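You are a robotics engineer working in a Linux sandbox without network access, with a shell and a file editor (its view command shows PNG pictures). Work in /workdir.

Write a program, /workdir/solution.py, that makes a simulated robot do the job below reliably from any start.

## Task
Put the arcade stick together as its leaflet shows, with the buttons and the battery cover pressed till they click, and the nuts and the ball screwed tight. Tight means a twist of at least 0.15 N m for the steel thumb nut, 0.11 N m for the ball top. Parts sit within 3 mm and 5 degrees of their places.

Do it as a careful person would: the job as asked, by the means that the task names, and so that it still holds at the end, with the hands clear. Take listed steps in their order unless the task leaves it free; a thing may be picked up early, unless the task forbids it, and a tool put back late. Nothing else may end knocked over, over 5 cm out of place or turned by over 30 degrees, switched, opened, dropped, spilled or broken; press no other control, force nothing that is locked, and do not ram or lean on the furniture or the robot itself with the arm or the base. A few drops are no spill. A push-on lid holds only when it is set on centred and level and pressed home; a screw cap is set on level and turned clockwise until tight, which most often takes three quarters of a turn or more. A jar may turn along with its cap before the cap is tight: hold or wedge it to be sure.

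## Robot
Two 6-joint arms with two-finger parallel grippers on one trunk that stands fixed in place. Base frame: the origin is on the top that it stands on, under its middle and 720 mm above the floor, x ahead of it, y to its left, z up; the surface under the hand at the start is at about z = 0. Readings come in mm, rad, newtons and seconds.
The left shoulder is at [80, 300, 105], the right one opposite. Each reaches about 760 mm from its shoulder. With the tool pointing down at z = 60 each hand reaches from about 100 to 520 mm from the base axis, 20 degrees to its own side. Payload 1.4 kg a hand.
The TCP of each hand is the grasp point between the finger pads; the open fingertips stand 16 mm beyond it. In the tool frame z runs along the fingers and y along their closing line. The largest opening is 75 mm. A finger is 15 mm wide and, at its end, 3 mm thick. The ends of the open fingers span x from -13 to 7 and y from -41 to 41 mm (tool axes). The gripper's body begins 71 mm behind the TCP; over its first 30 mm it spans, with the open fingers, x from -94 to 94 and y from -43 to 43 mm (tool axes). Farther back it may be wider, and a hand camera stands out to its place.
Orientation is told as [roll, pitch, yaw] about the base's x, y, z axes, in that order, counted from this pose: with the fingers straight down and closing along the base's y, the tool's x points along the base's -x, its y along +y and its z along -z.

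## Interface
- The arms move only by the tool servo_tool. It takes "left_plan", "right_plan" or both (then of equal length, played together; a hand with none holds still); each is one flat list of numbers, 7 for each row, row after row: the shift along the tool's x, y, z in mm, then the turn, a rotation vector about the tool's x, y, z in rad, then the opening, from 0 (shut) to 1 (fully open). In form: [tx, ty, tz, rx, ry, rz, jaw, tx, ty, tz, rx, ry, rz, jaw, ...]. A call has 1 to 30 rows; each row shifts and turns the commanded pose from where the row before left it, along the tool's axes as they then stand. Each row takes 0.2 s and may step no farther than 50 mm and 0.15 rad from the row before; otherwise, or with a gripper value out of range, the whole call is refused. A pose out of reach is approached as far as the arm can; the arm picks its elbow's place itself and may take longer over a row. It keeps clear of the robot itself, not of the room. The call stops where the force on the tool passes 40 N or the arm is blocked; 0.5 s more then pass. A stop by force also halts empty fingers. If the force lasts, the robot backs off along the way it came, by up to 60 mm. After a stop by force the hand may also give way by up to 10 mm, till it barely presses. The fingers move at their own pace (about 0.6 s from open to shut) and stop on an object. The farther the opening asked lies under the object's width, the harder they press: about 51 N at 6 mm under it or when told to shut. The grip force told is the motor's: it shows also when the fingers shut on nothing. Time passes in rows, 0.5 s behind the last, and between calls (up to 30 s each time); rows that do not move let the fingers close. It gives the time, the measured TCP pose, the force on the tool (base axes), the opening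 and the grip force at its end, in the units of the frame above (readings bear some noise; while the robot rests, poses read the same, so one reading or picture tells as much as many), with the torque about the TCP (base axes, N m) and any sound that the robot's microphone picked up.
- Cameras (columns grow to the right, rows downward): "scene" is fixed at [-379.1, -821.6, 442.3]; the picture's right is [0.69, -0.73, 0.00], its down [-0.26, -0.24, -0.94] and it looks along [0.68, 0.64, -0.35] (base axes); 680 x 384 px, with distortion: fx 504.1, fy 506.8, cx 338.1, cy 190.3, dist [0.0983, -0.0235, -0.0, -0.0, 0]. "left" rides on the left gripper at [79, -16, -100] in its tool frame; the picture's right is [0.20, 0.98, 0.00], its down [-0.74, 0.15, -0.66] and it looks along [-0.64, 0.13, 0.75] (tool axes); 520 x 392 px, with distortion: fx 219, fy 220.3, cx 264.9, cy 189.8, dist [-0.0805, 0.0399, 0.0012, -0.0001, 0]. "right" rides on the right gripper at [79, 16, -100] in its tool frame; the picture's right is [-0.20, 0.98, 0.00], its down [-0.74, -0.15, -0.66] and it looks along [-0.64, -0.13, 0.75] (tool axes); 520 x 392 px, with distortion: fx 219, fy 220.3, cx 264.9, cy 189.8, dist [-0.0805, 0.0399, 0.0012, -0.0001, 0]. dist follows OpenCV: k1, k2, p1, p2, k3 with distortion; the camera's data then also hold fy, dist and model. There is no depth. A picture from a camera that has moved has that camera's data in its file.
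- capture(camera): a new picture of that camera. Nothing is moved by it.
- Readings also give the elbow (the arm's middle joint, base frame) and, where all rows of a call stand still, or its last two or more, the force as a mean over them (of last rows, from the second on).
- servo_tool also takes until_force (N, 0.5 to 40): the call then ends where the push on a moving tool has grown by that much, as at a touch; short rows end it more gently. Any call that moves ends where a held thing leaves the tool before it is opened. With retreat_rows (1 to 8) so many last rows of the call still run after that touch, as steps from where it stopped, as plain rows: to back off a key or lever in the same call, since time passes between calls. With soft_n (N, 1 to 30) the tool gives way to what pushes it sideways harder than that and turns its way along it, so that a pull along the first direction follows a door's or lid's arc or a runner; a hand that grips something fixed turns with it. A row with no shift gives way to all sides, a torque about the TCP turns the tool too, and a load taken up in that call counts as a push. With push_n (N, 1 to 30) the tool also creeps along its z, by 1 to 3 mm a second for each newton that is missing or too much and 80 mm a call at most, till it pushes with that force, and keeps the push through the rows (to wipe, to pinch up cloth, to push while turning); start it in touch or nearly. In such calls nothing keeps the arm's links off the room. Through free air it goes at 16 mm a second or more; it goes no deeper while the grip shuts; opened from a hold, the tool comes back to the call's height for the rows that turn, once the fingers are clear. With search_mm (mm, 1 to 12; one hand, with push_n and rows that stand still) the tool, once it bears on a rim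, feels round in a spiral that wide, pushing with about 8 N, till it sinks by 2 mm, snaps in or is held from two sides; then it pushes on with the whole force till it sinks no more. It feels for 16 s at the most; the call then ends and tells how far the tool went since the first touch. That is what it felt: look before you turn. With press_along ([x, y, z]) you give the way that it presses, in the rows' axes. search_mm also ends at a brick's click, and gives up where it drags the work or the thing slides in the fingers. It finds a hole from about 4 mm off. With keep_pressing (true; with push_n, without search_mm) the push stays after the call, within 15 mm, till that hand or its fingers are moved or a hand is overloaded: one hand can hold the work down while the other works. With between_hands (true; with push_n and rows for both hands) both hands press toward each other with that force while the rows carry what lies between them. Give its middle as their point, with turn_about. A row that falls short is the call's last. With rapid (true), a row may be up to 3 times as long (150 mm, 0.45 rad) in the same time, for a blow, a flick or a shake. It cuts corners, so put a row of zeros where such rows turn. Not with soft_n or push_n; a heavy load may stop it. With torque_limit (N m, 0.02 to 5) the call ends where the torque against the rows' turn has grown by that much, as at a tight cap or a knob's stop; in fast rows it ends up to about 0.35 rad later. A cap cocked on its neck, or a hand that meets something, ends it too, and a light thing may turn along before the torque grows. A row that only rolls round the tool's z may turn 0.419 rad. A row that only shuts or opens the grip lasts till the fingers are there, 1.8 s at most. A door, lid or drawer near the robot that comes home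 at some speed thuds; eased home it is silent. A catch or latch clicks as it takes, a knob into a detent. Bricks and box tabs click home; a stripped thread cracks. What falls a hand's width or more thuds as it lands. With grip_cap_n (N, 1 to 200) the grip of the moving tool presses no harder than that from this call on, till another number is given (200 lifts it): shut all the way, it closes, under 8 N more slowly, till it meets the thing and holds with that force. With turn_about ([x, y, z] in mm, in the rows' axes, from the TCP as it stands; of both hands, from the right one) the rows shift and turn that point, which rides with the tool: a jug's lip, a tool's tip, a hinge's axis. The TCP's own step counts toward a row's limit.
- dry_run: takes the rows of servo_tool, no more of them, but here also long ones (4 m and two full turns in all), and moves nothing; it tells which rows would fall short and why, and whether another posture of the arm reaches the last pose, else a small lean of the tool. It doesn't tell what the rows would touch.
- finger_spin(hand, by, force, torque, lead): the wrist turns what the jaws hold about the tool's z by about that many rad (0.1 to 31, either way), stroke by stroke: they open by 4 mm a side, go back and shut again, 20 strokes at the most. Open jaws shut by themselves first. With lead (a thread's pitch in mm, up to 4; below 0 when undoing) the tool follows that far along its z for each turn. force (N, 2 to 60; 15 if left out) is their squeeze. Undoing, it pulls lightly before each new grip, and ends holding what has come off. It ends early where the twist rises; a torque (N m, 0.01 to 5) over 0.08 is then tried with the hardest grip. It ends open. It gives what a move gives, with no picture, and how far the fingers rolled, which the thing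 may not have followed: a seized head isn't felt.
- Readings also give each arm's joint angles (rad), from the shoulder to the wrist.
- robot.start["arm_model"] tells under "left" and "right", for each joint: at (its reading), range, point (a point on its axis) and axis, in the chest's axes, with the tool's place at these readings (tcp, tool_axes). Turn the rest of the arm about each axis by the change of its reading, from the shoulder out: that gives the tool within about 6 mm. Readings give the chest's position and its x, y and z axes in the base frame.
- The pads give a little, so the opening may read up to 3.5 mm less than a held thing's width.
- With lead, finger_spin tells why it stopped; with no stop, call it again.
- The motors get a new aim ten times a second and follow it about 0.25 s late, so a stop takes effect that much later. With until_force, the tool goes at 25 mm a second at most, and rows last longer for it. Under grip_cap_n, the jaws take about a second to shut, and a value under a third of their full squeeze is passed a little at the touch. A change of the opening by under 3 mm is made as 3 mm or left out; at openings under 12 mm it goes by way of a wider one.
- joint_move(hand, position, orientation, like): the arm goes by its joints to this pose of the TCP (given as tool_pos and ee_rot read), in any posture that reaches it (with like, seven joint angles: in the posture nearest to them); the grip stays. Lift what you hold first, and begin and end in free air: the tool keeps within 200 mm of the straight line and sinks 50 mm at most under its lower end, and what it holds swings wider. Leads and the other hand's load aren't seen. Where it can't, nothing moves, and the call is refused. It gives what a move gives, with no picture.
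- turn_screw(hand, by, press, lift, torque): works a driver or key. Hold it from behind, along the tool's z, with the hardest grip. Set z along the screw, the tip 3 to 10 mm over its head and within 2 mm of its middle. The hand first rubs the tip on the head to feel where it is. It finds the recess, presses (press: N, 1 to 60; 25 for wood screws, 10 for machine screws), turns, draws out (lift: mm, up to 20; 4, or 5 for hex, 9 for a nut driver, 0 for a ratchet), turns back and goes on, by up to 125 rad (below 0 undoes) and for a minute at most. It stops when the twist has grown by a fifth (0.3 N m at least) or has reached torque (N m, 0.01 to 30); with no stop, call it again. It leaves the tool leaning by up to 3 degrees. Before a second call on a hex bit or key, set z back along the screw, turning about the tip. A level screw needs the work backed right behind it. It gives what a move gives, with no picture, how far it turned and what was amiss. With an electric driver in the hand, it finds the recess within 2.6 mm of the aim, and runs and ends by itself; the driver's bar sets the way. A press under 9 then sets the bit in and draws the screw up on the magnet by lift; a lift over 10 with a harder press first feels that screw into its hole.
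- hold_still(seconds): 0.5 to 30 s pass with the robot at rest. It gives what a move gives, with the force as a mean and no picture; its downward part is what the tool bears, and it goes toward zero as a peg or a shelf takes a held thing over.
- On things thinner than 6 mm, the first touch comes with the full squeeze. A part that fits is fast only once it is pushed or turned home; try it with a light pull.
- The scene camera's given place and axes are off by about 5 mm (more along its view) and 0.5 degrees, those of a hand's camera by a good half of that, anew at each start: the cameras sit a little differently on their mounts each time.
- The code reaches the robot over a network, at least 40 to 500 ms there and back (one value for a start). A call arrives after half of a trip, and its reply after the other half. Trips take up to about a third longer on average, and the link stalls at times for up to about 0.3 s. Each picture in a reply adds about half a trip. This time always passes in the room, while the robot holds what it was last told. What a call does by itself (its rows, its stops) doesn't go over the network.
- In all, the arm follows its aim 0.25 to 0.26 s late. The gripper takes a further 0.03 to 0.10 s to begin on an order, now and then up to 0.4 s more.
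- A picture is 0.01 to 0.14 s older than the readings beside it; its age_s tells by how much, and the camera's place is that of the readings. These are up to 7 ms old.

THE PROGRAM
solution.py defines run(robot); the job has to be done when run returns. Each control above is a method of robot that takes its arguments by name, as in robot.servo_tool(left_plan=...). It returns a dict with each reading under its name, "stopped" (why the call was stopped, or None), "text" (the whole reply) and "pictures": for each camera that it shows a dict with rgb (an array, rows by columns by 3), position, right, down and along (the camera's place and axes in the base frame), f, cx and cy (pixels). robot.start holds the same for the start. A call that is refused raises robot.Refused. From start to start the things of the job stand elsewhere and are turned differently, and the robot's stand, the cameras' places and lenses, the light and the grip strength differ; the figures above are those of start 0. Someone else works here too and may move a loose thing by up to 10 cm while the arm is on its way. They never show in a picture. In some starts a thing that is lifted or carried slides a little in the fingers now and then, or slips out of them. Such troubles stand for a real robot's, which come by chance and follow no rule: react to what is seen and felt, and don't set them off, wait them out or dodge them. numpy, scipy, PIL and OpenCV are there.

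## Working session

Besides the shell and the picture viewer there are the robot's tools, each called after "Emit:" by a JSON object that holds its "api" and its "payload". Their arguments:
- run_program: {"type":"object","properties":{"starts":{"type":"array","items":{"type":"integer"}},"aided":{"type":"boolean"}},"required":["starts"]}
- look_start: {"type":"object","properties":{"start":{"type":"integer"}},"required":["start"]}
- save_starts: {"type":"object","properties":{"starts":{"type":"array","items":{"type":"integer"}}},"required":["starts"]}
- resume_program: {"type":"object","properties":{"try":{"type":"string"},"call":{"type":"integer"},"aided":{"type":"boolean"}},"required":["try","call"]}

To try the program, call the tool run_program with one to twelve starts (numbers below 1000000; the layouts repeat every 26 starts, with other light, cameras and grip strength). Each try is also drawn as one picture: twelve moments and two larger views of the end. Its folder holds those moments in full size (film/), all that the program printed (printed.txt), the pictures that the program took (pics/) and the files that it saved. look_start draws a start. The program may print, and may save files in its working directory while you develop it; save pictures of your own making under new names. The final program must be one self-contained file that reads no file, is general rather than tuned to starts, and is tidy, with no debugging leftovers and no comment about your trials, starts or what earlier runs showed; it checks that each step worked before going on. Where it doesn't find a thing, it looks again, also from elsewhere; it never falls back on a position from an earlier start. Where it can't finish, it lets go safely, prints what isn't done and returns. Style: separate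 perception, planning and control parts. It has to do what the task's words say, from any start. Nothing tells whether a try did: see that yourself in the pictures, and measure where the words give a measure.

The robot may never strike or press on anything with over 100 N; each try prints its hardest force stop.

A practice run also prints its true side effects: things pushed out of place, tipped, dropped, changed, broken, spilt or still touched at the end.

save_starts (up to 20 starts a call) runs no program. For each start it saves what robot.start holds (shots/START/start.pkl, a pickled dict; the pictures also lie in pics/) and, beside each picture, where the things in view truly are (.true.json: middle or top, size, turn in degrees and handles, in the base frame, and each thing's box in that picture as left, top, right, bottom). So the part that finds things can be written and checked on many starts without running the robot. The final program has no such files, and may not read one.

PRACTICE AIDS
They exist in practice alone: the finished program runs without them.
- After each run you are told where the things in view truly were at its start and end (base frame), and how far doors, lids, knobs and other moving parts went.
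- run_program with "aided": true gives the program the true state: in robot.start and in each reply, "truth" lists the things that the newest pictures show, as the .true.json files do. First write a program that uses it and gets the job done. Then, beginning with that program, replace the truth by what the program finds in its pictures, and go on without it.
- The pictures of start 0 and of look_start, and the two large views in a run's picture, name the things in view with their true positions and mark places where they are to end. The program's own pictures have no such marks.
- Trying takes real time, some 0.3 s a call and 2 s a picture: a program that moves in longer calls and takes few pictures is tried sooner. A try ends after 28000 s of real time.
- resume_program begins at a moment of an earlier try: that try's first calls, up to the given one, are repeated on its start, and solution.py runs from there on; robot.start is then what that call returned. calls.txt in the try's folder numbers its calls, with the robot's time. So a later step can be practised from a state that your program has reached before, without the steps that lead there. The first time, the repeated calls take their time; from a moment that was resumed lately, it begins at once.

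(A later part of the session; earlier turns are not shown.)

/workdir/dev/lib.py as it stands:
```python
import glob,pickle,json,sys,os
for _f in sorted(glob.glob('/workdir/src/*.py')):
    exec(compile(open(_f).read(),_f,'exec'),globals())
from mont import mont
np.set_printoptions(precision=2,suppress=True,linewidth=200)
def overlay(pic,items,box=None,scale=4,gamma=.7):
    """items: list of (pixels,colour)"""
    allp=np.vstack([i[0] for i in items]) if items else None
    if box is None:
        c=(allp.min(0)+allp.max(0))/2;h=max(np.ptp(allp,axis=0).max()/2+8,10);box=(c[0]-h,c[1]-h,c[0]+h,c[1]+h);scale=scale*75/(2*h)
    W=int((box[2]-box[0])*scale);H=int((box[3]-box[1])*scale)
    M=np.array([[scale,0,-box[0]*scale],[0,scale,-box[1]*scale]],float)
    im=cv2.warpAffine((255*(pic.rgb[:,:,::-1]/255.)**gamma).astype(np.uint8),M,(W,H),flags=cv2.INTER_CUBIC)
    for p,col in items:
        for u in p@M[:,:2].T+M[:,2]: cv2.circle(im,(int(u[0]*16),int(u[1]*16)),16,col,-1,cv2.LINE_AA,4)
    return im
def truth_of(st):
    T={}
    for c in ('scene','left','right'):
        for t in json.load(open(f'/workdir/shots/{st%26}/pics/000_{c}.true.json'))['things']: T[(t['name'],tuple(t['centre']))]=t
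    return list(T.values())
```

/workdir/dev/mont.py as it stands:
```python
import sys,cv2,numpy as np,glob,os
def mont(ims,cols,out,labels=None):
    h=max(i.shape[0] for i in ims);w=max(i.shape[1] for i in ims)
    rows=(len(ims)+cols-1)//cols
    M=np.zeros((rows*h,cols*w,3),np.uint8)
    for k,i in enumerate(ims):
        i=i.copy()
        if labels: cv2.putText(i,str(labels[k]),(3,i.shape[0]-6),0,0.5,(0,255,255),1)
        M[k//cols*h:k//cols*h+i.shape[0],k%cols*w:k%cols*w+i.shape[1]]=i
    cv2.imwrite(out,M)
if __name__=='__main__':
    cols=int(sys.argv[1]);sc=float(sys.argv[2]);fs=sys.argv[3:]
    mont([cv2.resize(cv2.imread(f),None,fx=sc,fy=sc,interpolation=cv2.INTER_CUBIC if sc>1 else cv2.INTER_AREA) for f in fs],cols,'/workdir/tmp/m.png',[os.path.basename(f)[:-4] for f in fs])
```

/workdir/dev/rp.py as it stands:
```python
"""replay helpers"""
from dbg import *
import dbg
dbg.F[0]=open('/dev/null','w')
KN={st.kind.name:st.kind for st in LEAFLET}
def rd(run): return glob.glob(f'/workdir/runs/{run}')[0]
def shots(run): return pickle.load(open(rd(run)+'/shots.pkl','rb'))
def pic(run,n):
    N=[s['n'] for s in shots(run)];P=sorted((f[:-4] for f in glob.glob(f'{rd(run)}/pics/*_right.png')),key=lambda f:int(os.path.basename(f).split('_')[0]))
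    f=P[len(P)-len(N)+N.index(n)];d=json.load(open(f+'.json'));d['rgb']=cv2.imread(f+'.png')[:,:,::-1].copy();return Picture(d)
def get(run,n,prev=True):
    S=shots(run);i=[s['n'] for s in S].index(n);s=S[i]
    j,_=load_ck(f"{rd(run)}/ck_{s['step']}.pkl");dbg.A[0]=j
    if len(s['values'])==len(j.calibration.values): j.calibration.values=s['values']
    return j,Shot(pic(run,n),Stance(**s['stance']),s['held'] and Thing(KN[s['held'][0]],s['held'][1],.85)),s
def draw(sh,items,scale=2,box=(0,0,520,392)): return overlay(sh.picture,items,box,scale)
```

```bash
cd /workdir && cat src/40_planner.py src/50_arm.py
```

```text
# ======================================================================== planning

TRAVEL_HEIGHT = 148.0
DRAG = 70.0
RELOCATION = 20.0   # the cost of setting a part down elsewhere for a better grip
STRAIGHT_ELBOW = np.arctan2(FOREARM[1], FOREARM[0])
NEAR_FOOT = 235.0
ARM_BASE = np.vstack([*(block(*FOOT_PLATE, (0, z), ARM_FOOT[:2]).lid for z in (30, 60)),
                      *(lathe([(48, z)], ARM_FOOT[:2], sides=24).points for z in range(70, 165, 15))])

# The sweep over the table: bearing from the arm's foot (degrees), distance, and the hand's roll (degrees).
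SWEEP = ((-28, 170, -62), (-15, 300, -55), (-22, 330, 10), (-30, 230, 25), (10, 200, 0),
         (12, 325, 0), (40, 345, -20), (45, 320, 40), (58, 240, -35), (56, 225, 40))
# Views of the case: x and y from its middle, height, the hand's yaw and lean (degrees), and the opening.
CASE_VIEWS = ((-20, 90, 150, -40, 0, 75), (-50, -40, 165, 20, 0, 75), (-10, -110, 160, 70, 0, 0),
              (50, -10, 120, 100, 0, 40), (10, 0, 125, 0, 0, 0), (-30, -10, 130, 0, 25, 75),
              (-20, 10, 110, 20, 15, 0), (50, -10, 120, -70, 0, 75))


def bearing(tool):
    return np.arctan2(tool[1, 3] - ARM_FOOT[1], tool[0, 3] - ARM_FOOT[0])


def reach(tool):
    return apart(tool, shift(*ARM_FOOT))


def outward(tool, by):
    return shift(by * np.cos(bearing(tool)), by * np.sin(bearing(tool))) @ tool


def hand_pose(point, yaw, lean=0.0):
    """The tool at a point with the fingers down, leaned about their closing line toward the camera."""
    return upright(*point, yaw) @ turn(1, -lean) @ FINGERS_DOWN


def grasp_pose(kind, yaw, lean=0.0):
    """The tool in a part's frame. However it leans, its fingertips end at the same height."""
    depth = (kind.grip_depth - FINGER_SECTIONS[0][1] * abs(np.sin(lean))) / np.cos(lean)
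    return hand_pose((0, 0, kind.grip_height), yaw, lean) @ shift(z=depth - FINGER_TIP)


def shortfall(value, wanted, scale):
    return (max(0.0, wanted - value) / scale) ** 2


class Planner:
    """Chooses poses of the tool that the arm reaches with ease and that keep the hand off other things."""

    def __init__(self, scene, arm):
        self.scene, self.calibration, self.arm = scene, scene.calibration, arm

    # ------------------------------------------------------------------ judging a pose

    def strain(self, tool):
        """Grows toward the joints' limits and a straight elbow; infinite out of reach."""
        joints = self.calibration.joints(tool)
        room, bend = joint_room(joints), joints[2] - STRAIGHT_ELBOW
        return np.inf if room < 0.04 or bend < 0.25 else shortfall(room, 0.2, 0.1) + shortfall(bend, 0.9, 0.2)

    def obstacles(self, near, but=None):
        """Points on all that stands round a place."""
        points = np.vstack([self.scene.clutter, *(carry(pose, piece.lid) for piece, pose in self.scene.standing(but))])
        return points[np.linalg.norm(points[:, :2] - near[:2, 3], axis=1) < 240]

    @staticmethod
    def clearance(tool, opening, obstacles):
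        """How near the hand comes to anything that stands higher than its fingertips."""
        points = obstacles[obstacles[:, 2] > carry(tool, [0, 0, FINGER_TIP])[2] - 1]
        pieces = hand_pieces(opening) + [(CAMERA_MOUNT, np.eye(4)), (WRIST, np.eye(4))]
        return min(piece.distance(carry(inverse(tool @ pose), points)).min(initial=np.inf) for piece, pose in pieces)

    def foot_room(self, tool):
        """About how near the hand comes to its own arm's foot."""
        return self.clearance(tool, 50, ARM_BASE) if reach(tool) < NEAR_FOOT + 40 else np.inf

    def cost(self, tool, rise, opening, obstacles):
        """Of working at a pose, which the tool must reach straight down from so much higher."""
        strain = max(self.strain(tool), self.strain(shift(z=rise) @ tool))
        clearance = self.clearance(tool, opening, obstacles) if strain < np.inf else -np.inf
        room = self.foot_room(tool) if clearance > -3 else -np.inf
        if room < -10:
            return np.inf
        roll = wrap(yaw_of(tool @ FINGERS_DOWN) - bearing(tool))
        return strain + 0.2 * roll ** 2 + shortfall(clearance, 14, 3.5) + shortfall(room, 20, 12)

    def cheapest(self, options, opening=lambda tool: None, depth=0.0):
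        """Of (cost, pose) pairs, the best pose that the robot lets the tool reach and press so far down from."""
        for cost, tool in sorted(options, key=lambda option: option[0]):
            if cost == np.inf:
                break
            if reach(tool) > NEAR_FOOT:
                return tool
            poses = self.route(self.arm.tool, tool) + [shift(z=-depth) @ outward(tool, -4)]
            joints = [self.calibration.joints(pose) for pose in poses]
            if min(map(joint_room, joints)) > 0 and self.arm.may_pass(joints, opening(tool)):
                return tool
        raise Trouble("the hand finds no way to a place")

    # ------------------------------------------------------------------ getting about

    def raised(self, tool, height):
        """The tool at another height, leaned back as far as the arm needs; near its foot it may stay lower."""
        frame, room = upright(*tool[:3, 3], bearing(tool)), min(10.0, self.foot_room(tool)) - 2
        for z in np.arange(height, min(tool[2, 3], height - 45), -10):
            poses = (shift(z=z - tool[2, 3]) @ frame @ turn(1, -lean) @ inverse(frame) @ tool
                     for lean in np.arange(0, 50, 2) * DEG)
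            pose = next((pose for pose in poses if self.strain(pose) < np.inf), None)
            if pose is not None and self.foot_room(pose) > room:
                return pose
        return tool

    def route(self, start, goal):
        """Straight up, across at a safe height and well away from the arm's foot, and straight down."""
        def column(tool):
            heights = [*np.arange(tool[2, 3] + 20, TRAVEL_HEIGHT - 10, 30), max(TRAVEL_HEIGHT, tool[2, 3])]
            poses = [self.raised(tool, height) for height in heights]
            if across and reach(tool) < NEAR_FOOT - 35:
                poses.append(self.raised(outward(poses[-1], NEAR_FOOT - 25 - reach(tool)), heights[-1]))
            return poses
        across = apart(start, goal) > 25 or abs(wrap(yaw_of(start @ FINGERS_DOWN) - yaw_of(goal @ FINGERS_DOWN))) > 0.4
        return column(start) + column(goal)[::-1] + [goal]

    def sweep(self):
        poses = [hand_pose((upright(*ARM_FOOT[:2], 0, swing * DEG) @ [distance, 0, 155, 1])[:3], (swing + roll) * DEG)
                 for swing, distance, roll in SWEEP]
        return [self.raised(pose, pose[2, 3]) for pose in poses]

    def case_views(self):
        middle = self.calibration.case()[:2, 3]
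        return [(self.raised(hand_pose((*middle + (x, y), z), yaw * DEG, lean * DEG), z), opening)
                for x, y, z, yaw, lean, opening in CASE_VIEWS]

    # ------------------------------------------------------------------ handling parts

    def _placings(self, step, held):
        case, kind = self.calibration.case(), step.kind
        obstacles = self.obstacles(case @ shift(*step.place))
        tools = [case @ upright(*step.place, step.seat, yaw) @ inverse(held)
                 for yaw in np.arange(0, 2 * np.pi - 0.01, kind.period or 15 * DEG)]
        return [(self.cost(tool, step.entry - step.seat + 12, kind.width(inverse(held)) + 10, obstacles), tool)
                for tool in tools]

    def placing_cost(self, step, held):
        return np.inf if step.kind.awkward(inverse(held)) else min(cost for cost, _ in self._placings(step, held))

    def placing(self, step, held):
        """The part's best yaw on the case; held is its pose in the tool's frame."""
        tool = self.cheapest(self._placings(step, held), depth=22.0 if step.clicks else 8.0)
        return yaw_of(inverse(self.calibration.case()) @ tool @ held)

    def grasp(self, thing, step):
        """The best pose of the tool in a part's frame, for taking it up and for setting it in.

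        If need be it is an awkward one that only does to move the part elsewhere."""
        @cache
        def afterwards(yaw, lean):
            return min(self.placing_cost(step, inverse(grasp_pose(kind, yaw, lean))), RELOCATION)
        kind, obstacles, options = thing.kind, self.obstacles(thing.pose, thing), []
        ends = (0, -1, 1) if len(kind.grip_widths) > 1 and reach(thing.pose) < NEAR_FOOT else (0,)
        for lean, yaw, end in product(np.arange(-32, 41, 8) * DEG, np.arange(0, 360, 15) * DEG, ends):
            grasp = grasp_pose(kind, yaw, lean)
            grasp = shift(*end * kind.leeway(grasp)) @ grasp if end else grasp
            skew, opening = kind.skew(grasp), kind.opening(grasp)
            if skew < 35 * DEG and opening > kind.width(grasp) + 7:
                cost = self.cost(thing.pose @ grasp, kind.rise + 10, opening, obstacles)
                if cost < np.inf:
                    cost += 10 * skew + (RELOCATION + 1 if end else afterwards(yaw if kind.period else 0.0, lean))
                    options.append((cost + (lean / 0.3) ** 2 + 1.5 * (opening > 62), thing.pose @ grasp))
        back = inverse(thing.pose)
        return back @ self.cheapest(options, lambda tool: kind.opening(back @ tool))

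    def drag(self, thing):
        """How shut fingertips, pressed on its top, slide a part into the open: the tool's first pose, and its shift."""
        obstacles = self.obstacles(thing.pose, thing)
        around = np.vstack([obstacles, ARM_BASE]) * [1, 1, 0] + [0, 0, 1]

        def merit(way):
            poses = [shift(*share * way) @ thing.pose for share in np.linspace(0, 1, 7)]
            rooms = [min(piece.distance(carry(inverse(pose), around)).min() for piece in thing.kind.solids)
                     for pose in poses]
            return 4 * min(*rooms, 8) + min(rooms[-1], 40) - abs(reach(poses[-1]) - 300) / 2
        way = max((DRAG * turn(2, angle)[:2, 0] for angle in np.arange(0, 360, 7.5) * DEG), key=merit)
        top = carry(thing.pose, [0, 0, thing.kind.height])
        tools = [hand_pose(top, yaw, lean) @ shift(z=-FINGER_TIP)
                 for yaw, lean in product(np.arange(0, 360, 10) * DEG, np.arange(-16, 33, 8) * DEG)]
        return self.cheapest([(sum(self.cost(shift(*share * way) @ tool, 15, 0, obstacles) for share in (0, 0.5, 1))
                               + (tilt_of(tool @ FINGERS_DOWN) / 0.15) ** 2, tool) for tool in tools], lambda _: 0), way

    def parking(self, held):
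        """The best pose of the tool for setting the held part down on a bare patch of the table."""
        here, opening, options = self.arm.tool, held.kind.opening(inverse(held.pose)), []
        for spot in (shift(*at) for at in self.scene.bare):
            obstacles = self.obstacles(spot)
            room = np.linalg.norm(obstacles[:, :2] - spot[:2, 3], axis=1).min(initial=np.inf) - held.kind.radius
            if room > 8 and 200 < reach(spot) < 430:
                extra = shortfall(room, 35, 12) + apart(spot, here) / 150
                tools = [spot @ turn(2, yaw) @ inverse(held.pose) for yaw in np.arange(0, 360, 60) * DEG]
                options += [(self.cost(tool, 20, opening, obstacles) + extra, tool) for tool in tools]
        return self.cheapest(options)

    def stroke(self, kind, seat):
        """The widest turn that the hand can make round a screwed part: its middle pose, and half its angle."""
        obstacles, runs, pitch = self.obstacles(seat), [[]], 3.5 * DEG
        for roll in np.arange(126 * DEG, -127 * DEG, -pitch):
            tool = shift(*seat[:3, 3]) @ grasp_pose(kind, bearing(seat) + roll)
            if (self.strain(tool) < 1.5 and self.foot_room(tool) > 15
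                    and self.clearance(tool, kind.width(tool) + 8, obstacles) > 4):
                runs[-1].append(tool)
            else:
                runs.append([])
        run = max(runs, key=len)
        if len(run) < 15:
            raise Trouble(f"there is no room to turn the {kind.name}")
        return run[len(run) // 2], (len(run) - 1) // 2 * pitch


# ========================================================================= control

class Arm:
    """Moves the right arm by its joints, and makes up for their friction and softness."""
    DEAD_BAND = np.array([5, 10, 10, 9, 8, 6]) * 1e-3
    STIFFNESS = np.array([80, 80, 80, 10, 10, 10]) * 1e3

    def __init__(self, robot, calibration):
        self.robot, self.calibration = robot, calibration
        self.clicks = 0
        self._take(robot.start)
        self.aim, self.opening = self.joints.copy(), min(self.width, FULL_OPENING)
        self.bias, self.dead_band = np.zeros(6), self.DEAD_BAND.copy()
        self.idle_force = 4.0   # what the force reads in free air

    def _take(self, reply):
        self.reply, self.rests = reply, False
        self.joints, self.width = read_joints(reply), reply["right_width"]
        self.force, self.twist = np.array(reply["right_contact_force"], float), reply["right_wrist_torque"][2]
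        self._listen(reply)

    def _listen(self, reply):
        self.clicks += "snap" in reply["text"]
        return reply

    @property
    def stance(self):
        return Stance(self.joints, np.clip((self.aim - self.bias - self.joints) / self.dead_band, -1, 1), self.width)

    @property
    def tool(self):
        return self.calibration.tool(self.joints, self.stance.drive)

    def _plan(self, aims):
        poses = tool_at(np.vstack([self.aim, *aims]))
        rows = np.c_[step_of(inverse(poses[:-1]) @ poses[1:]), np.full(len(aims), self.opening / FULL_OPENING)]
        return rows.round(6).ravel().tolist()

    def send(self, aims, opening=None, **options):
        """Plays one row for each aim; tells why it was stopped, if it was."""
        self.opening = self.opening if opening is None else float(np.clip(opening, 0, FULL_OPENING))
        for first in range(0, len(aims), 30):
            part = aims[first:first + 30]
            self._take(self.robot.servo_tool(right_plan=self._plan(part), **options))
            self.aim = part[-1]
            stopped = self.reply["stopped"] or ("out of reach" if "out of reach" in self.reply["text"] else None)
            if stopped:
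                self.aim, self.bias = self.joints.copy(), np.zeros(6)
                return stopped
        return None

    def may_pass(self, waypoints, opening=None):
        """Asks the robot whether the arm keeps clear of itself; it judges by the opening as that stands."""
        if opening is not None and abs(opening - self.opening) > 3:
            self.grip(opening)
        aims = [self.aim]
        for goal in waypoints:
            aims += list(np.linspace(aims[-1], goal + self.bias, int(np.abs(goal - aims[-1]).max() / 0.6) + 2)[1:])
        return "fall short" not in self.robot.dry_run(right_plan=self._plan(aims[1:][-30:]))["text"]

    @staticmethod
    def _between(start, end, pace):
        """Rows along a straight line of the joints, no more than the pace apart."""
        poses = tool_at(np.linspace(start, end, 9))
        steps = step_of(inverse(poses[:-1]) @ poses[1:])
        size = 8 * max(np.linalg.norm(steps[:, :3], axis=1).max() / pace,
                       np.linalg.norm(steps[:, 3:], axis=1).max() / 0.14)
        return list(np.linspace(start, end, int(size) + 2)[1:])

    def _wind_up(self, joints, push):
        """How far the aim must lie beyond the joints for the tool to push down with a force."""
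        return -push * jacobian(lambda q: tool_at(q)[2, 3], joints) / self.STIFFNESS

    def move(self, waypoints, opening=None, pace=40.0, push=0.0, touching=False, **options):
        """Goes through joint readings, and at the last of them pushes down with a force."""
        wanted, aims = self.joints, [self.aim]
        for goal in waypoints:
            start, way = wanted, np.clip((goal - wanted) / 0.003, -1, 1)
            for wanted in self._between(start, goal, pace):
                aims += self._between(aims[-1], wanted + self.bias + way * self.dead_band, 45.0)
        if push:
            aims += self._between(aims[-1], aims[-1] + self._wind_up(wanted, push), 8.0)
        before = self.joints
        stopped = self.send(aims[1:], opening, **options)
        if stopped or touching or push:
            return stopped
        self.rest()
        force, usual = np.linalg.norm(self.force), self.idle_force
        self.idle_force += 0.1 * (force - usual)
        if force > 8 + 2.5 * usual:
            return "something is in the way"
        lag, moved = self.aim - self.joints, (self.joints - before) * way > 0.003
        surprise = moved * (lag - way * self.dead_band - self.bias)
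        self.dead_band = np.clip(self.dead_band + 0.08 * surprise * way, 0.002, 0.04)
        self.bias = np.clip(self.bias + 0.45 * surprise, lag - 1.2 * self.dead_band, lag + 1.2 * self.dead_band)
        return None

    def rest(self):
        """Waits till the arm has stopped swaying."""
        for _ in range(6):
            if not self.rests:
                before = self.joints
                self._take(self.robot.hold_still(seconds=0.5))
                self.rests = np.abs(self.joints - before).max() < 0.002

    def relax(self):
        """Takes the load off whatever the tool bears on."""
        self.move([self.joints], touching=True)

    def grip(self, opening, **options):
        return self.send([self.aim], opening, **options)

    def capture(self):
        self.rest()
        return Picture(self._listen(self.robot.capture(camera="right"))["pictures"]["right"])
```

```bash
cd /workdir && cat src/55_hand.py src/60_job.py
```

```text
class Hand:
    """Takes the tool through poses of the world, and feels what it meets."""
    SQUEEZE = 40.0
    TIGHT = 0.32    # N m; about twice what the task asks, since the joints' friction shows in the reading

    def __init__(self, arm, planner):
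        self.arm, self.planner, self.held = arm, planner, None

    def shoot(self):
        return Shot(self.arm.capture(), self.arm.stance, self.held)

    def go(self, poses, **options):
        """Tells whether the move was ended by the torque limit."""
        joints = [self.arm.calibration.joints(pose) for pose in poses]
        if min(map(joint_room, joints)) < 0:
            raise Trouble("a place is out of reach")
        return self._check(self.arm.move(joints, **options))

    def _check(self, stopped):
        if self.held and ("left the tool" in (stopped or "") or self.arm.width < 0.5 * self.held.kind.grip_widths[0]):
            name, self.held = self.held.kind.name, None
            raise Trouble(f"the {name} slipped out of the fingers")
        if stopped and "torque" not in stopped:
            raise Trouble(f"the arm was stopped ({stopped})")
        return bool(stopped)

    def travel(self, goal, **options):
        self.go(self.planner.route(self.arm.tool, goal), **options)

    def glide(self, goal, pace=12.0, **options):
        """Goes along a straight line."""
        start = self.arm.tool
        step = step_of(inverse(start) @ goal)
        parts = int(max(np.linalg.norm(step[:3]) / 12, np.linalg.norm(step[3:]) / 0.12)) + 1
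        self.go([start @ nudge(step * (i + 1) / parts) for i in range(parts)], pace=pace, **options)

    def rise(self, by, **options):
        self.go([self.planner.raised(self.arm.tool, self.arm.tool[2, 3] + by * share) for share in (0.3, 0.6, 1.0)],
                pace=12.0, **options)

    def miss(self, goal):
        """How far the fingertips are beside and above where they should be."""
        x, y, z = carry(self.arm.tool, [0, 0, FINGER_TIP]) - carry(goal, [0, 0, FINGER_TIP])
        return np.hypot(x, y), z

    def settle(self, goal, beside, above, tries=4, **options):
        """Goes to a pose, and again till the fingertips are that near to it."""
        self.glide(goal, 8.0, **options)
        for _ in range(tries):
            if (np.abs(self.miss(goal)) < (beside, above)).all():
                break
            self.glide(goal, 3.0)

    def shut(self, kind, grasp, squeeze=SQUEEZE):
        """Tells whether the fingers met something as wide as that part."""
        self.arm.grip(0, grip_cap_n=squeeze)
        return -3.5 - 25 * kind.skew(grasp) < self.arm.width - kind.width(grasp) < 1.5 + 8 * kind.skew(grasp)

    def let_go(self, margin=10.0):
        """Takes the load off the part and opens."""
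        self.held = None
        self.arm.relax()
        self.arm.grip(self.arm.width + margin)

    def feel_in(self, inside):
        """Lowers the held part to just under a pose; tells whether it got there."""
        self.glide(shift(z=-4.5) @ inside, 4.0, touching=True)
        if 0 <= self.miss(inside)[1] < 2.5:
            self.press(6)
        return self.miss(inside)[1] < 0

    def comes_off(self):
        """Pulls lightly at the held part; tells whether it rose, or else has caught on a thread."""
        goal = shift(z=8) @ self.arm.tool
        self.glide(goal, 4.0, touching=True)
        if self.miss(goal)[1] > -6 or self.arm.force[2] > -2.5:
            return True
        self.arm.relax()
        return False

    def press(self, force):
        self._check(self.arm.move([self.arm.joints], push=force))

    def rolled(self, middle):
        return step_of(inverse(middle) @ self.arm.tool)[5]

    def roll(self, middle, angle, **options):
        """Turns about the axis of a pose, till the tool stands so far clockwise of it."""
        now = self.rolled(middle)
        return self.go([middle @ turn(2, a) for a in np.linspace(now, angle, int(abs(angle - now) / 0.13) + 2)[1:]],
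                       **options)

    def turn_till_tight(self, kind, middle, half, most):
        """Screws a part down stroke by stroke, and then in small steps till it is tight; gives the turns made."""
        drag, turned, stiff = [0.05], 0.0, False
        if abs(self.rolled(middle)) > half:
            self.travel(shift(z=kind.rise + 12) @ middle @ turn(2, -half))
            self.settle(shift(z=kind.rise + 8) @ middle @ turn(2, -half), 1.5, 2.5)
        while turned < 2 * np.pi * most:
            self.roll(shift(z=1) @ middle, -half)
            self.settle(middle @ turn(2, -half), 1.5, 1.2, 2)
            if not self.shut(kind, middle, 200.0 if stiff else 25.0):
                raise Trouble(f"the {kind.name} is not on its thread")
            if stiff:
                for angle in np.arange(4, 46, 3.5) * DEG:
                    self.go([middle @ turn(2, angle - half)], touching=True)
                    if self.arm.twist - np.median(drag) > self.TIGHT:
                        self.let_go(8.0)
                        return turned / (2 * np.pi)
                stiff = False
            else:
                stiff = self.roll(shift(z=-1) @ middle, half, touching=True, torque_limit=0.12)
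                drag += [] if stiff else [self.arm.twist]
            turned += self.rolled(middle) + half
            self.let_go(8.0)
        raise Trouble(f"the {kind.name} does not get tight")


# ========================================================================= the job

# Where a part is tried, in turn, round the place at which its hole is seen.
PECKS = [shift(radius * np.cos(angle), radius * np.sin(angle))
         for radius, angles in ((0.0, (0, 0)), (1.2, (0, 180, 60, 240, 120, 300)), (2.4, (30, 210, 90, 270, 150, 330)))
         for angle in np.array(angles) * DEG]


class Assembly:
    """Works through the leaflet, and checks each step before the next."""

    def __init__(self, robot):
        start = robot.start
        self.calibration = Calibration(inverse(read_tool(start)) @ read_camera(start["pictures"]["right"]))
        self.scene = Scene(self.calibration)
        self.arm = Arm(robot, self.calibration)
        self.planner = Planner(self.scene, self.arm)
        self.hand = Hand(self.arm, self.planner)
        self.todo = list(LEAFLET)

    def work(self):
        self.survey()
        while self.todo:
            self.mount(self.todo[0])
            self.todo.pop(0)

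    # ------------------------------------------------------------------ looking

    def look_from(self, poses, opening=None):
        """A picture from the end of a way, or from as far as the arm gets along it."""
        with suppress(Trouble):
            self.hand.go(poses, opening=opening)
        return self.hand.shoot()

    def look_round(self):
        """Pictures from the poses of the sweep, the nearest first."""
        poses = self.planner.sweep()
        while poses:
            pose = poses.pop(np.argmin([apart(pose, self.arm.tool) for pose in poses]))
            yield self.look_from(self.planner.route(self.arm.tool, pose), 0)

    def take_stock(self, shots):
        kinds = [step.kind for step in self.todo]
        self.scene.take_stock(shots, kinds[1:] if self.hand.held else kinds)

    def survey(self):
        """Finds the case, calibrates the hand on it, and finds the parts and the clutter round them."""
        self.hand.go([self.planner.raised(self.arm.tool, 180), self.planner.raised(hand_pose((280, -350, 0), 0), 180)])
        shots = [self.look_from([pose], 0) for pose in self.planner.sweep()]
        for shot in [shot for shot in shots if self.scene.see_case(shot) is None]:
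            self.scene.see_case(shot)
        if not self.calibration.knows_case:
            raise Trouble("the case is not in sight")
        for pose, opening in self.planner.case_views():
            shots.append(self.look_from([pose], opening))
            self.scene.see_fingers(shots[-1])
            self.scene.see_case(shots[-1])
        self.take_stock(shots)
        self.scene.map_clutter(shots)

    def locate(self, kind):
        """A loose part of this kind; if none is known, the table is searched."""
        shots, search = [], self.look_round()
        while not any(thing.kind is kind for thing in self.scene.loose):
            shots.append(next(search, None))
            if shots[-1] is None:
                raise Trouble(f"no {kind.name} stands on the table")
            self.scene.see_case(shots[-1])
            self.take_stock(shots)
        return next(thing for thing in self.scene.loose if thing.kind is kind)

    def stays(self, thing):
        """Looks at a part again, and tells whether it is still where it was."""
        was = thing.pose
        self.take_stock([self.hand.shoot()])
        return thing in self.scene.loose and apart(thing.pose, was) < 6

    def sight_slot(self, step, must_see=False):
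        """A step's place on the case's top, and the held part, as they are seen from here."""
        shot, was = self.hand.shoot(), self.calibration.case()
        case = self.scene.see_case(shot)
        if case is None and must_see and all(self.scene.see_case(shot) is None for shot in self.look_round()):
            raise Trouble("the case is not in sight")
        if apart(self.calibration.case() @ shift(*step.place), was @ shift(*step.place)) > 6:
            raise Trouble("the case has moved")
        self.hand.held = self.scene.see_held(shot)
        case = self.calibration.case() if case is None else case
        slot = case @ shift(*step.place)
        joystick = next((thing for thing in self.scene.mounted if thing.kind is JOYSTICK), None)
        if joystick and step.place == WELL:
            slot = case @ shift(*self.scene.see_mounted(shot, case, joystick, 1.0).pose[:2, 3])
        return upright(*slot[:3, 3], yaw_of(slot))

    # ------------------------------------------------------------------ the steps

    def mount(self, step):
        """Does one step of the leaflet; after a mishap it tries again, with a fresh grip every other time."""
        for attempt in range(6):
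            try:
                if self.hand.held and attempt % 2 == 0:
                    self.set_down()
                if not self.hand.held:
                    self.pick(step)
                seat = self.insert(step)
                break
            except Trouble as trouble:
                print(f"Trying again: {trouble}.")
        else:
            raise Trouble(f"the {step.kind.name} could not be set in")
        if step.turns:
            self.screw(step, seat)
        else:
            self.hand.let_go()
        self.hand.rise(step.kind.rise + 12)
        self.scene.mounted.append(Thing(step.kind, upright(*step.place, step.seat)))

    def pick(self, step):
        kind, hand = step.kind, self.hand
        for _ in range(8):
            thing = self.locate(kind)
            try:
                grasp = self.planner.grasp(thing, step)
            except Trouble:
                self.slide_out(thing)
                continue
            hand.travel(self.planner.raised(thing.pose @ grasp, TRAVEL_HEIGHT), opening=kind.opening(grasp))
            if not self.stays(thing):
                continue
            grasp = self.planner.grasp(thing, step)
            hand.travel(shift(z=kind.rise + 10) @ thing.pose @ grasp, opening=kind.opening(grasp))
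            if self.stays(thing) and self.take(thing, grasp):
                if not kind.awkward(grasp) and self.planner.placing_cost(step, hand.held.pose) < np.inf:
                    return
                self.set_down()
        raise Trouble(f"the {kind.name} could not be picked up")

    def slide_out(self, thing):
        """Slides a part that the fingers cannot get round to where they can."""
        start, way = self.planner.drag(thing)
        self.hand.travel(shift(z=15) @ start, opening=0)
        if self.stays(thing):
            self.hand.go([shift(*share * way, -6) @ start for share in np.linspace(0, 1, 8)], pace=5.0, touching=True)
            thing.pose = shift(*0.85 * way) @ thing.pose
            self.hand.rise(30)

    def take(self, thing, grasp):
        """Comes down on a part from just above it, grips and lifts it; tells whether that worked."""
        kind, hand = thing.kind, self.hand
        hand.settle(shift(z=kind.rise + 3) @ thing.pose @ grasp, 1.8, 2.5)
        for higher in (0.0, 1.3):
            goal = shift(z=higher) @ thing.pose @ grasp
            hand.settle(goal, 1.5, 0.9, 3)
            if hand.miss(goal)[1] < 3 and hand.shut(kind, grasp):
                hand.held = self.scene.see_grasped(hand.shoot(), thing)
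                self.scene.loose.remove(thing)
                self.scene.bare.append(thing.pose[:2, 3])
                hand.rise(15)
                return True
            self.arm.grip(kind.opening(grasp))
        hand.rise(kind.rise + 10)
        return False

    def set_down(self):
        """Puts the held part on a bare patch of the table."""
        hand, held = self.hand, self.hand.held
        spot = self.planner.parking(held)
        hand.travel(shift(z=10) @ spot)
        hand.glide(shift(z=-5) @ spot, 4.0, touching=True)
        pose = self.arm.tool @ held.pose
        self.scene.loose.insert(0, Thing(held.kind, upright(*pose[:2, 3], 0, yaw_of(pose))))
        hand.let_go()
        hand.rise(held.kind.rise + 12)

    def insert(self, step):
        """Sets the held part in and presses it home; gives the pose of its seat in the world."""
        hand = self.hand
        yaw = self.planner.placing(step, hand.held.pose)
        slot = self.calibration.case() @ shift(*step.place)

        def tool(height):
            return slot @ upright(0, 0, height, yaw) @ inverse(hand.held.pose)
        hand.travel(self.planner.raised(tool(step.entry + 20), max(TRAVEL_HEIGHT, tool(step.entry + 20)[2, 3])))
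        slot = self.sight_slot(step, must_see=True)
        hand.travel(tool(step.entry + 10))
        for peck in PECKS:
            slot = self.sight_slot(step) @ peck
            hand.settle(tool(step.entry + 4), 0.8, 2.0)
            clicks = self.arm.clicks
            if hand.feel_in(tool(step.inside)) or step.turns and not hand.comes_off():
                break
            hand.glide(tool(step.entry + 10))
        else:
            raise Trouble(f"the {step.kind.name} does not go in")
        slot = shift(*(self.arm.tool @ hand.held.pose)[:2, 3] - slot[:2, 3]) @ slot
        if step.turns:
            return slot @ shift(z=step.seat)
        hand.glide(tool(step.seat), 6.0, touching=True)
        for force in (10, 16, 22, 28, 33) if step.clicks else (5, 10):
            hand.press(force)
            if self.arm.clicks > clicks if step.clicks else hand.miss(tool(step.seat))[1] < 2:
                return slot @ shift(z=step.seat)
        raise Trouble(f"the {step.kind.name} does not go home")

    def screw(self, step, seat):
        self.hand.press(4)
        self.hand.let_go(8.0)
        turns = self.hand.turn_till_tight(step.kind, *self.planner.stroke(step.kind, seat), step.turns + 4)
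        if turns < 0.6 * step.turns:
            raise Trouble(f"the {step.kind.name} jams on its thread")

    def retire(self):
        """Sets down what the hand still holds, and takes the hand clear of the work."""
        with suppress(Trouble):
            if self.hand.held:
                self.set_down()
        with suppress(Trouble):
            if not self.hand.held and self.arm.width > self.arm.opening + 2:
                self.hand.let_go()
            self.hand.travel(self.planner.raised(hand_pose((280, -380, 0), 0), 170))


def run(robot):
    assembly = Assembly(robot)
    try:
        assembly.work()
        print("The arcade stick is put together.")
    except (Trouble, robot.Refused) as trouble:
        print(f"Stopped: {trouble}. Not done: {', '.join(step.kind.name for step in assembly.todo)}.")
    assembly.retire()
```

```bash
cd /workdir && cat dev/fall.py dev/t40.py dev/drop.py dev/dbg.py
```

```text
import sys;sys.path.insert(0,'/workdir/dev')
from rp import *
IDX=pickle.load(open('/workdir/tmp/drops/index.pkl','rb'))
def case(k):
    d=IDX[k];S={s['n']:s for s in shots(d['run'])};j,_=load_ck(f"{rd(d['run'])}/ck_{d['i']}.pkl");dbg.A[0]=j
    return d,j,KN[d['name']],[Shot(pic(d['run'],n),Stance(**S[n]['stance'])) for n in d['shots']]
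def crops(k,d,j,sh,n=2,size=150,items=lambda v:[],half=45):
    V=[j.scene.view(s) for s in sh];W=[v.sight(d['c'][None]) for v in V];o=[]
    for i in np.argsort([-w[1][0] for w in W])[:n]:
        u=W[i][0][0];h=half*219/np.linalg.norm(V[i].camera[:3,3]-d['c']);u=np.clip(u,0,520)
        im=overlay(sh[i].picture,items(V[i]) or [(np.zeros((0,2)),(0,0,0))],(u[0]-h,u[1]-h,u[0]+h,u[1]+h),size/(2*h)+1e-6)
        im=cv2.resize(im,(size,size));cv2.putText(im,f"{k} t{d['t']['tilt']}"+' X'*(not W[i][1][0]),(2,12),0,.45,(0,255,0),1);o.append(im)
    return np.hstack(o)
def sheet(ims,cols,f='/workdir/tmp/o.png'):
    while len(ims)%cols: ims.append(ims[0]*0)
    cv2.imwrite(f,np.vstack([np.hstack(ims[i:i+cols]) for i in range(0,len(ims),cols)]))
if __name__=='__main__':
    ims=[]
    for k in map(int,sys.argv[1:]):
        d,j,kind,sh=case(k);ims.append(crops(k,d,j,sh,half=80 if kind is JOYSTICK else 45))
    sheet(ims,4)
from fall import *
import time
ims=[]
for k in map(int,sys.argv[1:]):
    d,j,kind,sh=case(k);t0=time.time();sc=j.scene
    V=[sc.view(s,sc.standing()) for s in sh]
    T=sorted([t for t in traces(kind,V,0) if sc.vacant(t)]+[t for t in traces(kind,V,CASE_TOP) if CASE_BODY.distance(carry(inverse(j.calibration.case()),t.pose[:3,3][None]))[0]<1],key=lambda t:-t.score)
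    e=[np.linalg.norm(t.pose[:2,3]-d['c'][:2]) for t in T];r=int(np.argmin(e)) if e else -1
    o=f"{k} {kind.name[:12]:12s} t{d['t']['tilt']:3d} trace {r}/{len(T)} "+(f"e{e[r]:.0f} s{T[r].score:.2f}" if e else '')
    place=T[r].pose if e and e[r]<35 else shift(*d['c'][:2],0 if d['c'][2]<45 else 46)
    W=np.array([v.sight(place[:3,3][None]+[0,0,25])[1][0] for v in V]);V=[V[i] for i in np.argsort(-W)[:4] if W[i]>0]
    if not V: print(o,'unseen');continue
    S=Sighting(kind,V);P=[S.onto_paint(p) for p in S.starts(place)];t1=time.time()
    P.sort(key=lambda p:-(S.on_paint(p)-.5).sum())
    P=[S.onto_edges(p) for p in P[:12]];J=np.array([S.judge(p) for p in P]);ev=J[:,0]*(J[:,1]-.5)+J[:,2]*(J[:,3]-.7);b=ev.argmax()
    c=carry(P[b],[0,0,kind.height/2]);err=np.linalg.norm(c-d['c'])
    print(o,f"v{len(V)} | tilt {tilt_of(P[b])/DEG:.0f} err {err:.1f} rank {b} J {J[b].round(2)} t {t1-t0:.0f}+{time.time()-t1:.0f}",'BAD'*bool(err>5 or abs(tilt_of(P[b])/DEG-d['t']['tilt'])>15),flush=True)
    ims.append(crops(k,d,j,sh,half=80 if kind is JOYSTICK else 45,items=lambda v:[(v.picture.outline(kind.pieces,v.back@P[b])[1],(255,0,255))]))
sheet(ims,4,os.environ.get('O','/workdir/tmp/o.png'))
"""practice only: lets parts fall in mid-carry, to see how they land and to collect pictures of them"""
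from dbg import *
import dbg
def let_fall(j,step,rng):
    hand,arm=j.hand,j.arm
    yaw=j.planner.placing(step,hand.held.pose);goal=j.calibration.case()@upright(*step.place,step.entry+20,yaw)@inverse(hand.held.pose)
    W=[j.calibration.joints(p) for p in j.planner.route(arm.tool,j.planner.raised(goal,max(TRAVEL_HEIGHT,goal[2,3])))]
    aims=[arm.aim]
    for w in W: aims+=arm._between(aims[-1],w+arm.bias,40.)
    aims=aims[1:31];k=int(rng.integers(1,len(aims)));aims=aims[:k+2]
    P=np.array(arm._plan(aims)).reshape(-1,7);P[k:,6]=min(1,(arm.width+8)/75)
    arm._take(arm.robot.servo_tool(right_plan=P.ravel().tolist()));arm.aim=aims[-1];arm.opening=P[-1,6]*75
    if arm.reply['stopped']: arm.aim,arm.bias=arm.joints.copy(),np.zeros(6)
    hand.held=None;log('  DROPPED row',k,'of',len(W),fmt(arm.tool));return k
def go(robot,p=0.7):
    rob=Rob(robot);j=Assembly.__new__(Assembly);A[0]=j;j.__init__(rob);rng=np.random.default_rng(int(abs(robot.start['right_tool_pos'][0])*1000));D=[]
    try:
        j.survey();j.stock0=list(j.scene.loose)
        while j.todo:
            st=j.todo[0];i=LEAFLET.index(st)
            try:
                if 2<=i<=9 and rng.random()>p or i==10 and rng.random()<.3: dbg._mount(j,st)
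                else:
                    log(f'=== {i} {st.kind.name}');j.pick(st);k=let_fall(j,st,rng);j.arm.grip(0);checkpoint(j,i);at=j.arm.tool;n0=len(SH)
                    j.hand.shoot()
                    for roll in (-100,-50,0,50,100):
                        pose=j.planner.raised(upright(*at[:2,3],TRAVEL_HEIGHT,bearing(at)+roll*DEG)@shift(-30)@FINGERS_DOWN,TRAVEL_HEIGHT)
                        if j.planner.cost(pose,0,0,j.planner.obstacles(pose))<10: j.look_from(j.planner.route(j.arm.tool,pose),0)
                    T=(rob.r.capture(camera='scene').get('truth') or []);N[0]+=1
                    T=T+[t for s in SH[n0:] for t in s['truth'] or []]
                    D.append(dict(i=i,at=at,shots=[s['n'] for s in SH[n0:]],truth=T,k=k));pickle.dump(D,open('drops.pkl','wb'))
            except Trouble as t: log('  GAVEUP',t)
            j.todo.pop(0);save()
    except BaseException: log(traceback.format_exc());raise
    finally: save()
"""debug wrapper: logs, checkpoints, resume"""
import lib,time,io,traceback
from lib import *
F=[None];N=[0];SH=[];TRUTH=[None];A=[None]
def log(*a):
    if F[0] is None: F[0]=open('debug.txt','a')
    print(*a,file=F[0],flush=True)
lib.log=log
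class Rob:
    def __init__(s,r): s.r=r;s.start=r.start;s.Refused=r.Refused
    def __getattr__(s,n):
        f=getattr(s.r,n)
        def g(**k):
            x=f(**k);N[0]+=1
            if n=='capture': TRUTH[0]=x.get('truth')
            return x
        return g
import re
def notes(r): return [l for l in r['text'].split('\n') if l and not re.match(r'(left_|right_|chest|clock|truth|right joints allow|left joints allow)',l)]
D=[0]
def wrap_(cls,name,after=None,before=None):
    f=getattr(cls,name)
    def g(s,*a,**k):
        if before: before(s,*a,**k)
        r=f(s,*a,**k)
        if after: after(s,r,*a,**k)
        return r
    setattr(cls,name,g)
def fmt(P): return f"{P[:3,3].round(1)} yaw {yaw_of(P)/DEG:.1f} tilt {tilt_of(P)/DEG:.1f}"
def fmth(P): return f"{P[:3,3].round(2)} axis {(P[:3,2]/DEG).round(1)[:2]}"
def a_send(s,r,aims,opening=None,**k):
    T=s.tool;x=''
    j=A[0]
    if j and j.hand.held and j.todo and j.calibration.knows_case:
        d=inverse(j.calibration.case()@shift(*j.todo[0].place))@T@j.hand.held.pose
        if np.hypot(*d[:2,3])<15: x=f' part {d[:3,3].round(1)}'
    log(f"    #{N[0]} t{s.reply['clock']:.0f} n{len(aims)} tcp {T[:3,3].round(1)} y{yaw_of(T@FINGERS_DOWN)/DEG:.0f} F {s.force} Mz {s.twist} w {s.width} g {s.reply['right_grasp_force']}{x}",k or '',notes(s.reply) or '')
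wrap_(Arm,'send',a_send)
def a_shoot(s,r):
    SH.append(dict(n=N[0],stance=r.stance.__dict__,held=r.held and (r.held.kind.name,r.held.pose),values=s.arm.calibration.values.copy(),truth=TRUTH[0],step=len(LEAFLET)-len(A[0].todo)))
    log(f'  shot #{N[0]}')
wrap_(Hand,'shoot',a_shoot)
wrap_(Hand,'settle',lambda s,r,goal,*a,**k:log('  settled %.1f %.1f'%s.miss(goal)))
wrap_(Hand,'comes_off',lambda s,r:log('  comes_off',r))
wrap_(Hand,'feel_in',lambda s,r,*a,**k:log('  feel_in',r))
wrap_(Scene,'see_case',lambda s,r,sh:log('  case',None if r is None else (step_of(inverse(s.calibration.case())@r)/[1,1,1,DEG,DEG,DEG]).round(2),'places',(len(s.calibration.values)-24)//3))
wrap_(Scene,'see_grasped',lambda s,r,sh,t:log('  grasped',fmth(r.pose),'%.2f'%r.score))
wrap_(Scene,'see_held',lambda s,r,sh:log('  held','same' if r is sh.held else 'SLID '+fmth(r.pose)+' %.2f'%r.score))
wrap_(Scene,'see_mounted',lambda s,r,*a:log('  mounted',r.kind.name,fmt(r.pose),'%.2f'%r.score))
OLD={}
def b_stock(s,*a): OLD.clear();OLD.update({t:t.pose for t in s.loose})
def a_stock(s,r,*a):
    k=A[0].todo[0].kind
    log('  stock',len(s.loose),'/',len(A[0].todo),*[f'NEW {t.kind.name} {t.pose[:2,3].round()} {t.score:.2f};' for t in s.loose if t not in OLD],*[f'LOST {t.kind.name};' for t in OLD if t not in s.loose],*[f'{t.kind.name} d {(t.pose-OLD[t])[:2,3].round(1)};' for t in s.loose if t in OLD and (t.kind is k or apart(t.pose,OLD[t])>3)])
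wrap_(Scene,'take_stock',a_stock,b_stock)
def a_grasp(s,r,t,st):
    T=t.pose@r;log('  grasp at',t.pose[:2,3].round(),'roll %.0f lean %.0f clear %.0f strain %.1f'%(wrap(yaw_of(T@FINGERS_DOWN)-bearing(T))/DEG,np.arcsin(r[2,0])/DEG*-1,s.clearance(T,t.kind.width(r)+12,s.obstacles(t.pose,t)),s.strain(T)),'r %.0f foot %.0f skew %.0f'%(reach(T),s.foot_room(T),t.kind.skew(r)/DEG),'off',carry(r,[0,0,FINGER_TIP])[:2].round(),'AWKWARD'*bool(t.kind.awkward(r)))
wrap_(Planner,'grasp',a_grasp)
wrap_(Planner,'drag',lambda s,r,t:log('  DRAG',t.pose[:2,3].round(),r[1],'roll %.0f tilt %.0f'%(wrap(yaw_of(r[0]@FINGERS_DOWN)-bearing(r[0]))/DEG,tilt_of(r[0]@FINGERS_DOWN)/DEG)))
wrap_(Planner,'stroke',lambda s,r,*a:log('  stroke %.0f'%(2*r[1]/DEG)))
wrap_(Arm,'may_pass',lambda s,r,w,o=None:log('  may_pass',r,'#%d'%N[0],'r %.0f'%reach(tool_at(w[-1])),o))
wrap_(Hand,'turn_till_tight',lambda s,r,*a:log('  turns %.1f'%r))
wrap_(Assembly,'set_down',lambda s,r:log('  SETDOWN',fmt(s.scene.loose[0].pose)))
STATIC={}
def _reg():
    for i,st in enumerate(LEAFLET): STATIC[f's{i}']=st;STATIC[f'k{i}']=st.kind
_reg();BYID={id(v):k for k,v in STATIC.items()}
class Pk(pickle.Pickler):
    def persistent_id(s,o): return 'robot' if isinstance(o,Rob) else BYID.get(id(o))
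def load_ck(path,robot=None):
    class Up(pickle.Unpickler):
        def persistent_load(s,p): return robot if p=='robot' else STATIC[p]
    return Up(open(path,'rb')).load()
def checkpoint(j,name):
    r=j.arm.reply;j.arm.reply={k:v for k,v in r.items() if k!='pictures'}
    Pk(open(f'ck_{name}.pkl','wb')).dump((j,N[0]));log(f'CHECKPOINT ck_{name} call {N[0]}')
def truth_line(j):
    T=TRUTH[0] or [];c=[t for t in T if 'case' in t['name']]
    if c:
        C=upright(*c[0]['centre'][:2],46,c[0]['yaw']*DEG)
        return [(t['name'],carry(inverse(C),t['centre'])[:2].round(1),t['foot_top_z'][0]-46,t['tilt']) for t in T if t['foot_top_z'][0]>5]
def b_mount(s,st):
    i=LEAFLET.index(st);log(f"=== {i} {st.kind.name} t {s.arm.reply['clock']}");checkpoint(s,i);save()
wrap_(Assembly,'mount',None,b_mount)
wrap_(Assembly,'screw',None,lambda s,st,*a:checkpoint(s,f'{LEAFLET.index(st)}s'))
_init=Trouble.__init__
def tell_truth(j):
    for cam in ('scene','right'):
        T=j.arm.robot.r.capture(camera=cam).get('truth') or [];N[0]+=1
        log('  TRUTH',cam,[(t['name'],t['centre'],t['foot_top_z'],t['yaw'],t['tilt']) for t in T if j.todo[0].kind.name.split()[0] in t['name']+' thumb'*('nut' in t['name']) or 'case' in t['name']])
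        if cam=='right': SH.append(dict(n=N[0],stance=j.arm.stance.__dict__,held=None,values=j.calibration.values.copy(),truth=T,step=len(LEAFLET)-len(j.todo)))
def t_init(s,*a):
    _init(s,*a);log('  TROUBLE',*a)
    if A[0] and A[0].todo and re.search('slipped|stands|thread|tight|go in|go home|case',a[0]): tell_truth(A[0])
_mount=Assembly.mount
GO_ON=[True];LAST=[15]
def mount_on(s,st):
    if LEAFLET.index(st)>LAST[0]: return
    try: _mount(s,st)
    except Trouble as t:
        log('  GAVEUP',t);print('GAVEUP',t)
        if st.kind is JOYSTICK or not GO_ON[0]: raise
        if s.hand.held: s.set_down()
Assembly.mount=mount_on
Trouble.__init__=t_init
def save(): pickle.dump(SH,open('shots.pkl','wb'))
def go(robot,ck=None,prep=None):
    rob=Rob(robot);init=Assembly.__init__
    def ini(s,r):
        A[0]=s
        if ck:
            j,N[0]=load_ck(ck,rob);s.__dict__=j.__dict__;s.survey=lambda:None
            if prep: prep(s)
        else: init(s,r)
    Assembly.__init__=ini
    if ck:
        gs=lambda s:{k:v for k,v in s.__dict__.items() if k!='survey'};Assembly.__getstate__=gs
    try: lib.run(rob)
    except BaseException: log(traceback.format_exc());raise
    finally: save();print('clock',A[0].arm.reply['clock'],'calls',N[0])
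```

```bash
cd /workdir && cat dev/lib.py dev/rp.py dev/build.sh; OMP_NUM_THREADS=1 python - <<'E'
import pickle,collections
I=pickle.load(open('tmp/drops/index.pkl','rb'))
print(I[0].keys())
for k,d in enumerate(I): print(k,d['name'][:12],d['run'],d['c'].round(),'tilt',d['t']['tilt'],d['t']['foot_top_z'],'from',d['at'][:3,3].round(),'row',d['k'])
E
```

```text
import glob,pickle,json,sys,os
for _f in sorted(glob.glob('/workdir/src/*.py')):
    exec(compile(open(_f).read(),_f,'exec'),globals())
from mont import mont
np.set_printoptions(precision=2,suppress=True,linewidth=200)
def overlay(pic,items,box=None,scale=4,gamma=.7):
    """items: list of (pixels,colour)"""
    allp=np.vstack([i[0] for i in items]) if items else None
    if box is None:
        c=(allp.min(0)+allp.max(0))/2;h=max(np.ptp(allp,axis=0).max()/2+8,10);box=(c[0]-h,c[1]-h,c[0]+h,c[1]+h);scale=scale*75/(2*h)
    W=int((box[2]-box[0])*scale);H=int((box[3]-box[1])*scale)
    M=np.array([[scale,0,-box[0]*scale],[0,scale,-box[1]*scale]],float)
    im=cv2.warpAffine((255*(pic.rgb[:,:,::-1]/255.)**gamma).astype(np.uint8),M,(W,H),flags=cv2.INTER_CUBIC)
    for p,col in items:
        for u in p@M[:,:2].T+M[:,2]: cv2.circle(im,(int(u[0]*16),int(u[1]*16)),16,col,-1,cv2.LINE_AA,4)
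    return im
def truth_of(st):
    T={}
    for c in ('scene','left','right'):
        for t in json.load(open(f'/workdir/shots/{st%26}/pics/000_{c}.true.json'))['things']: T[(t['name'],tuple(t['centre']))]=t
    return list(T.values())
"""replay helpers"""
from dbg import *
import dbg
dbg.F[0]=open('/dev/null','w')
KN={st.kind.name:st.kind for st in LEAFLET}
def rd(run): return glob.glob(f'/workdir/runs/{run}')[0]
def shots(run): return pickle.load(open(rd(run)+'/shots.pkl','rb'))
def pic(run,n):
    N=[s['n'] for s in shots(run)];P=sorted((f[:-4] for f in glob.glob(f'{rd(run)}/pics/*_right.png')),key=lambda f:int(os.path.basename(f).split('_')[0]))
    f=P[len(P)-len(N)+N.index(n)];d=json.load(open(f+'.json'));d['rgb']=cv2.imread(f+'.png')[:,:,::-1].copy();return Picture(d)
def get(run,n,prev=True):
    S=shots(run);i=[s['n'] for s in S].index(n);s=S[i]
    j,_=load_ck(f"{rd(run)}/ck_{s['step']}.pkl");dbg.A[0]=j
    if len(s['values'])==len(j.calibration.values): j.calibration.values=s['values']
    return j,Shot(pic(run,n),Stance(**s['stance']),s['held'] and Thing(KN[s['held'][0]],s['held'][1],.85)),s
def draw(sh,items,scale=2,box=(0,0,520,392)): return overlay(sh.picture,items,box,scale)
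#!/bin/sh
cd /workdir; cat src/*.py > solution.py; python3 -c "import ast,sys;ast.parse(open('solution.py').read())"; wc -l solution.py
dict_keys(['run', 'i', 'shots', 'at', 't', 'c', 'name'])Traceback (most recent call last):
  File "<stdin>", line 4, in <module>
KeyError: 'k'
```

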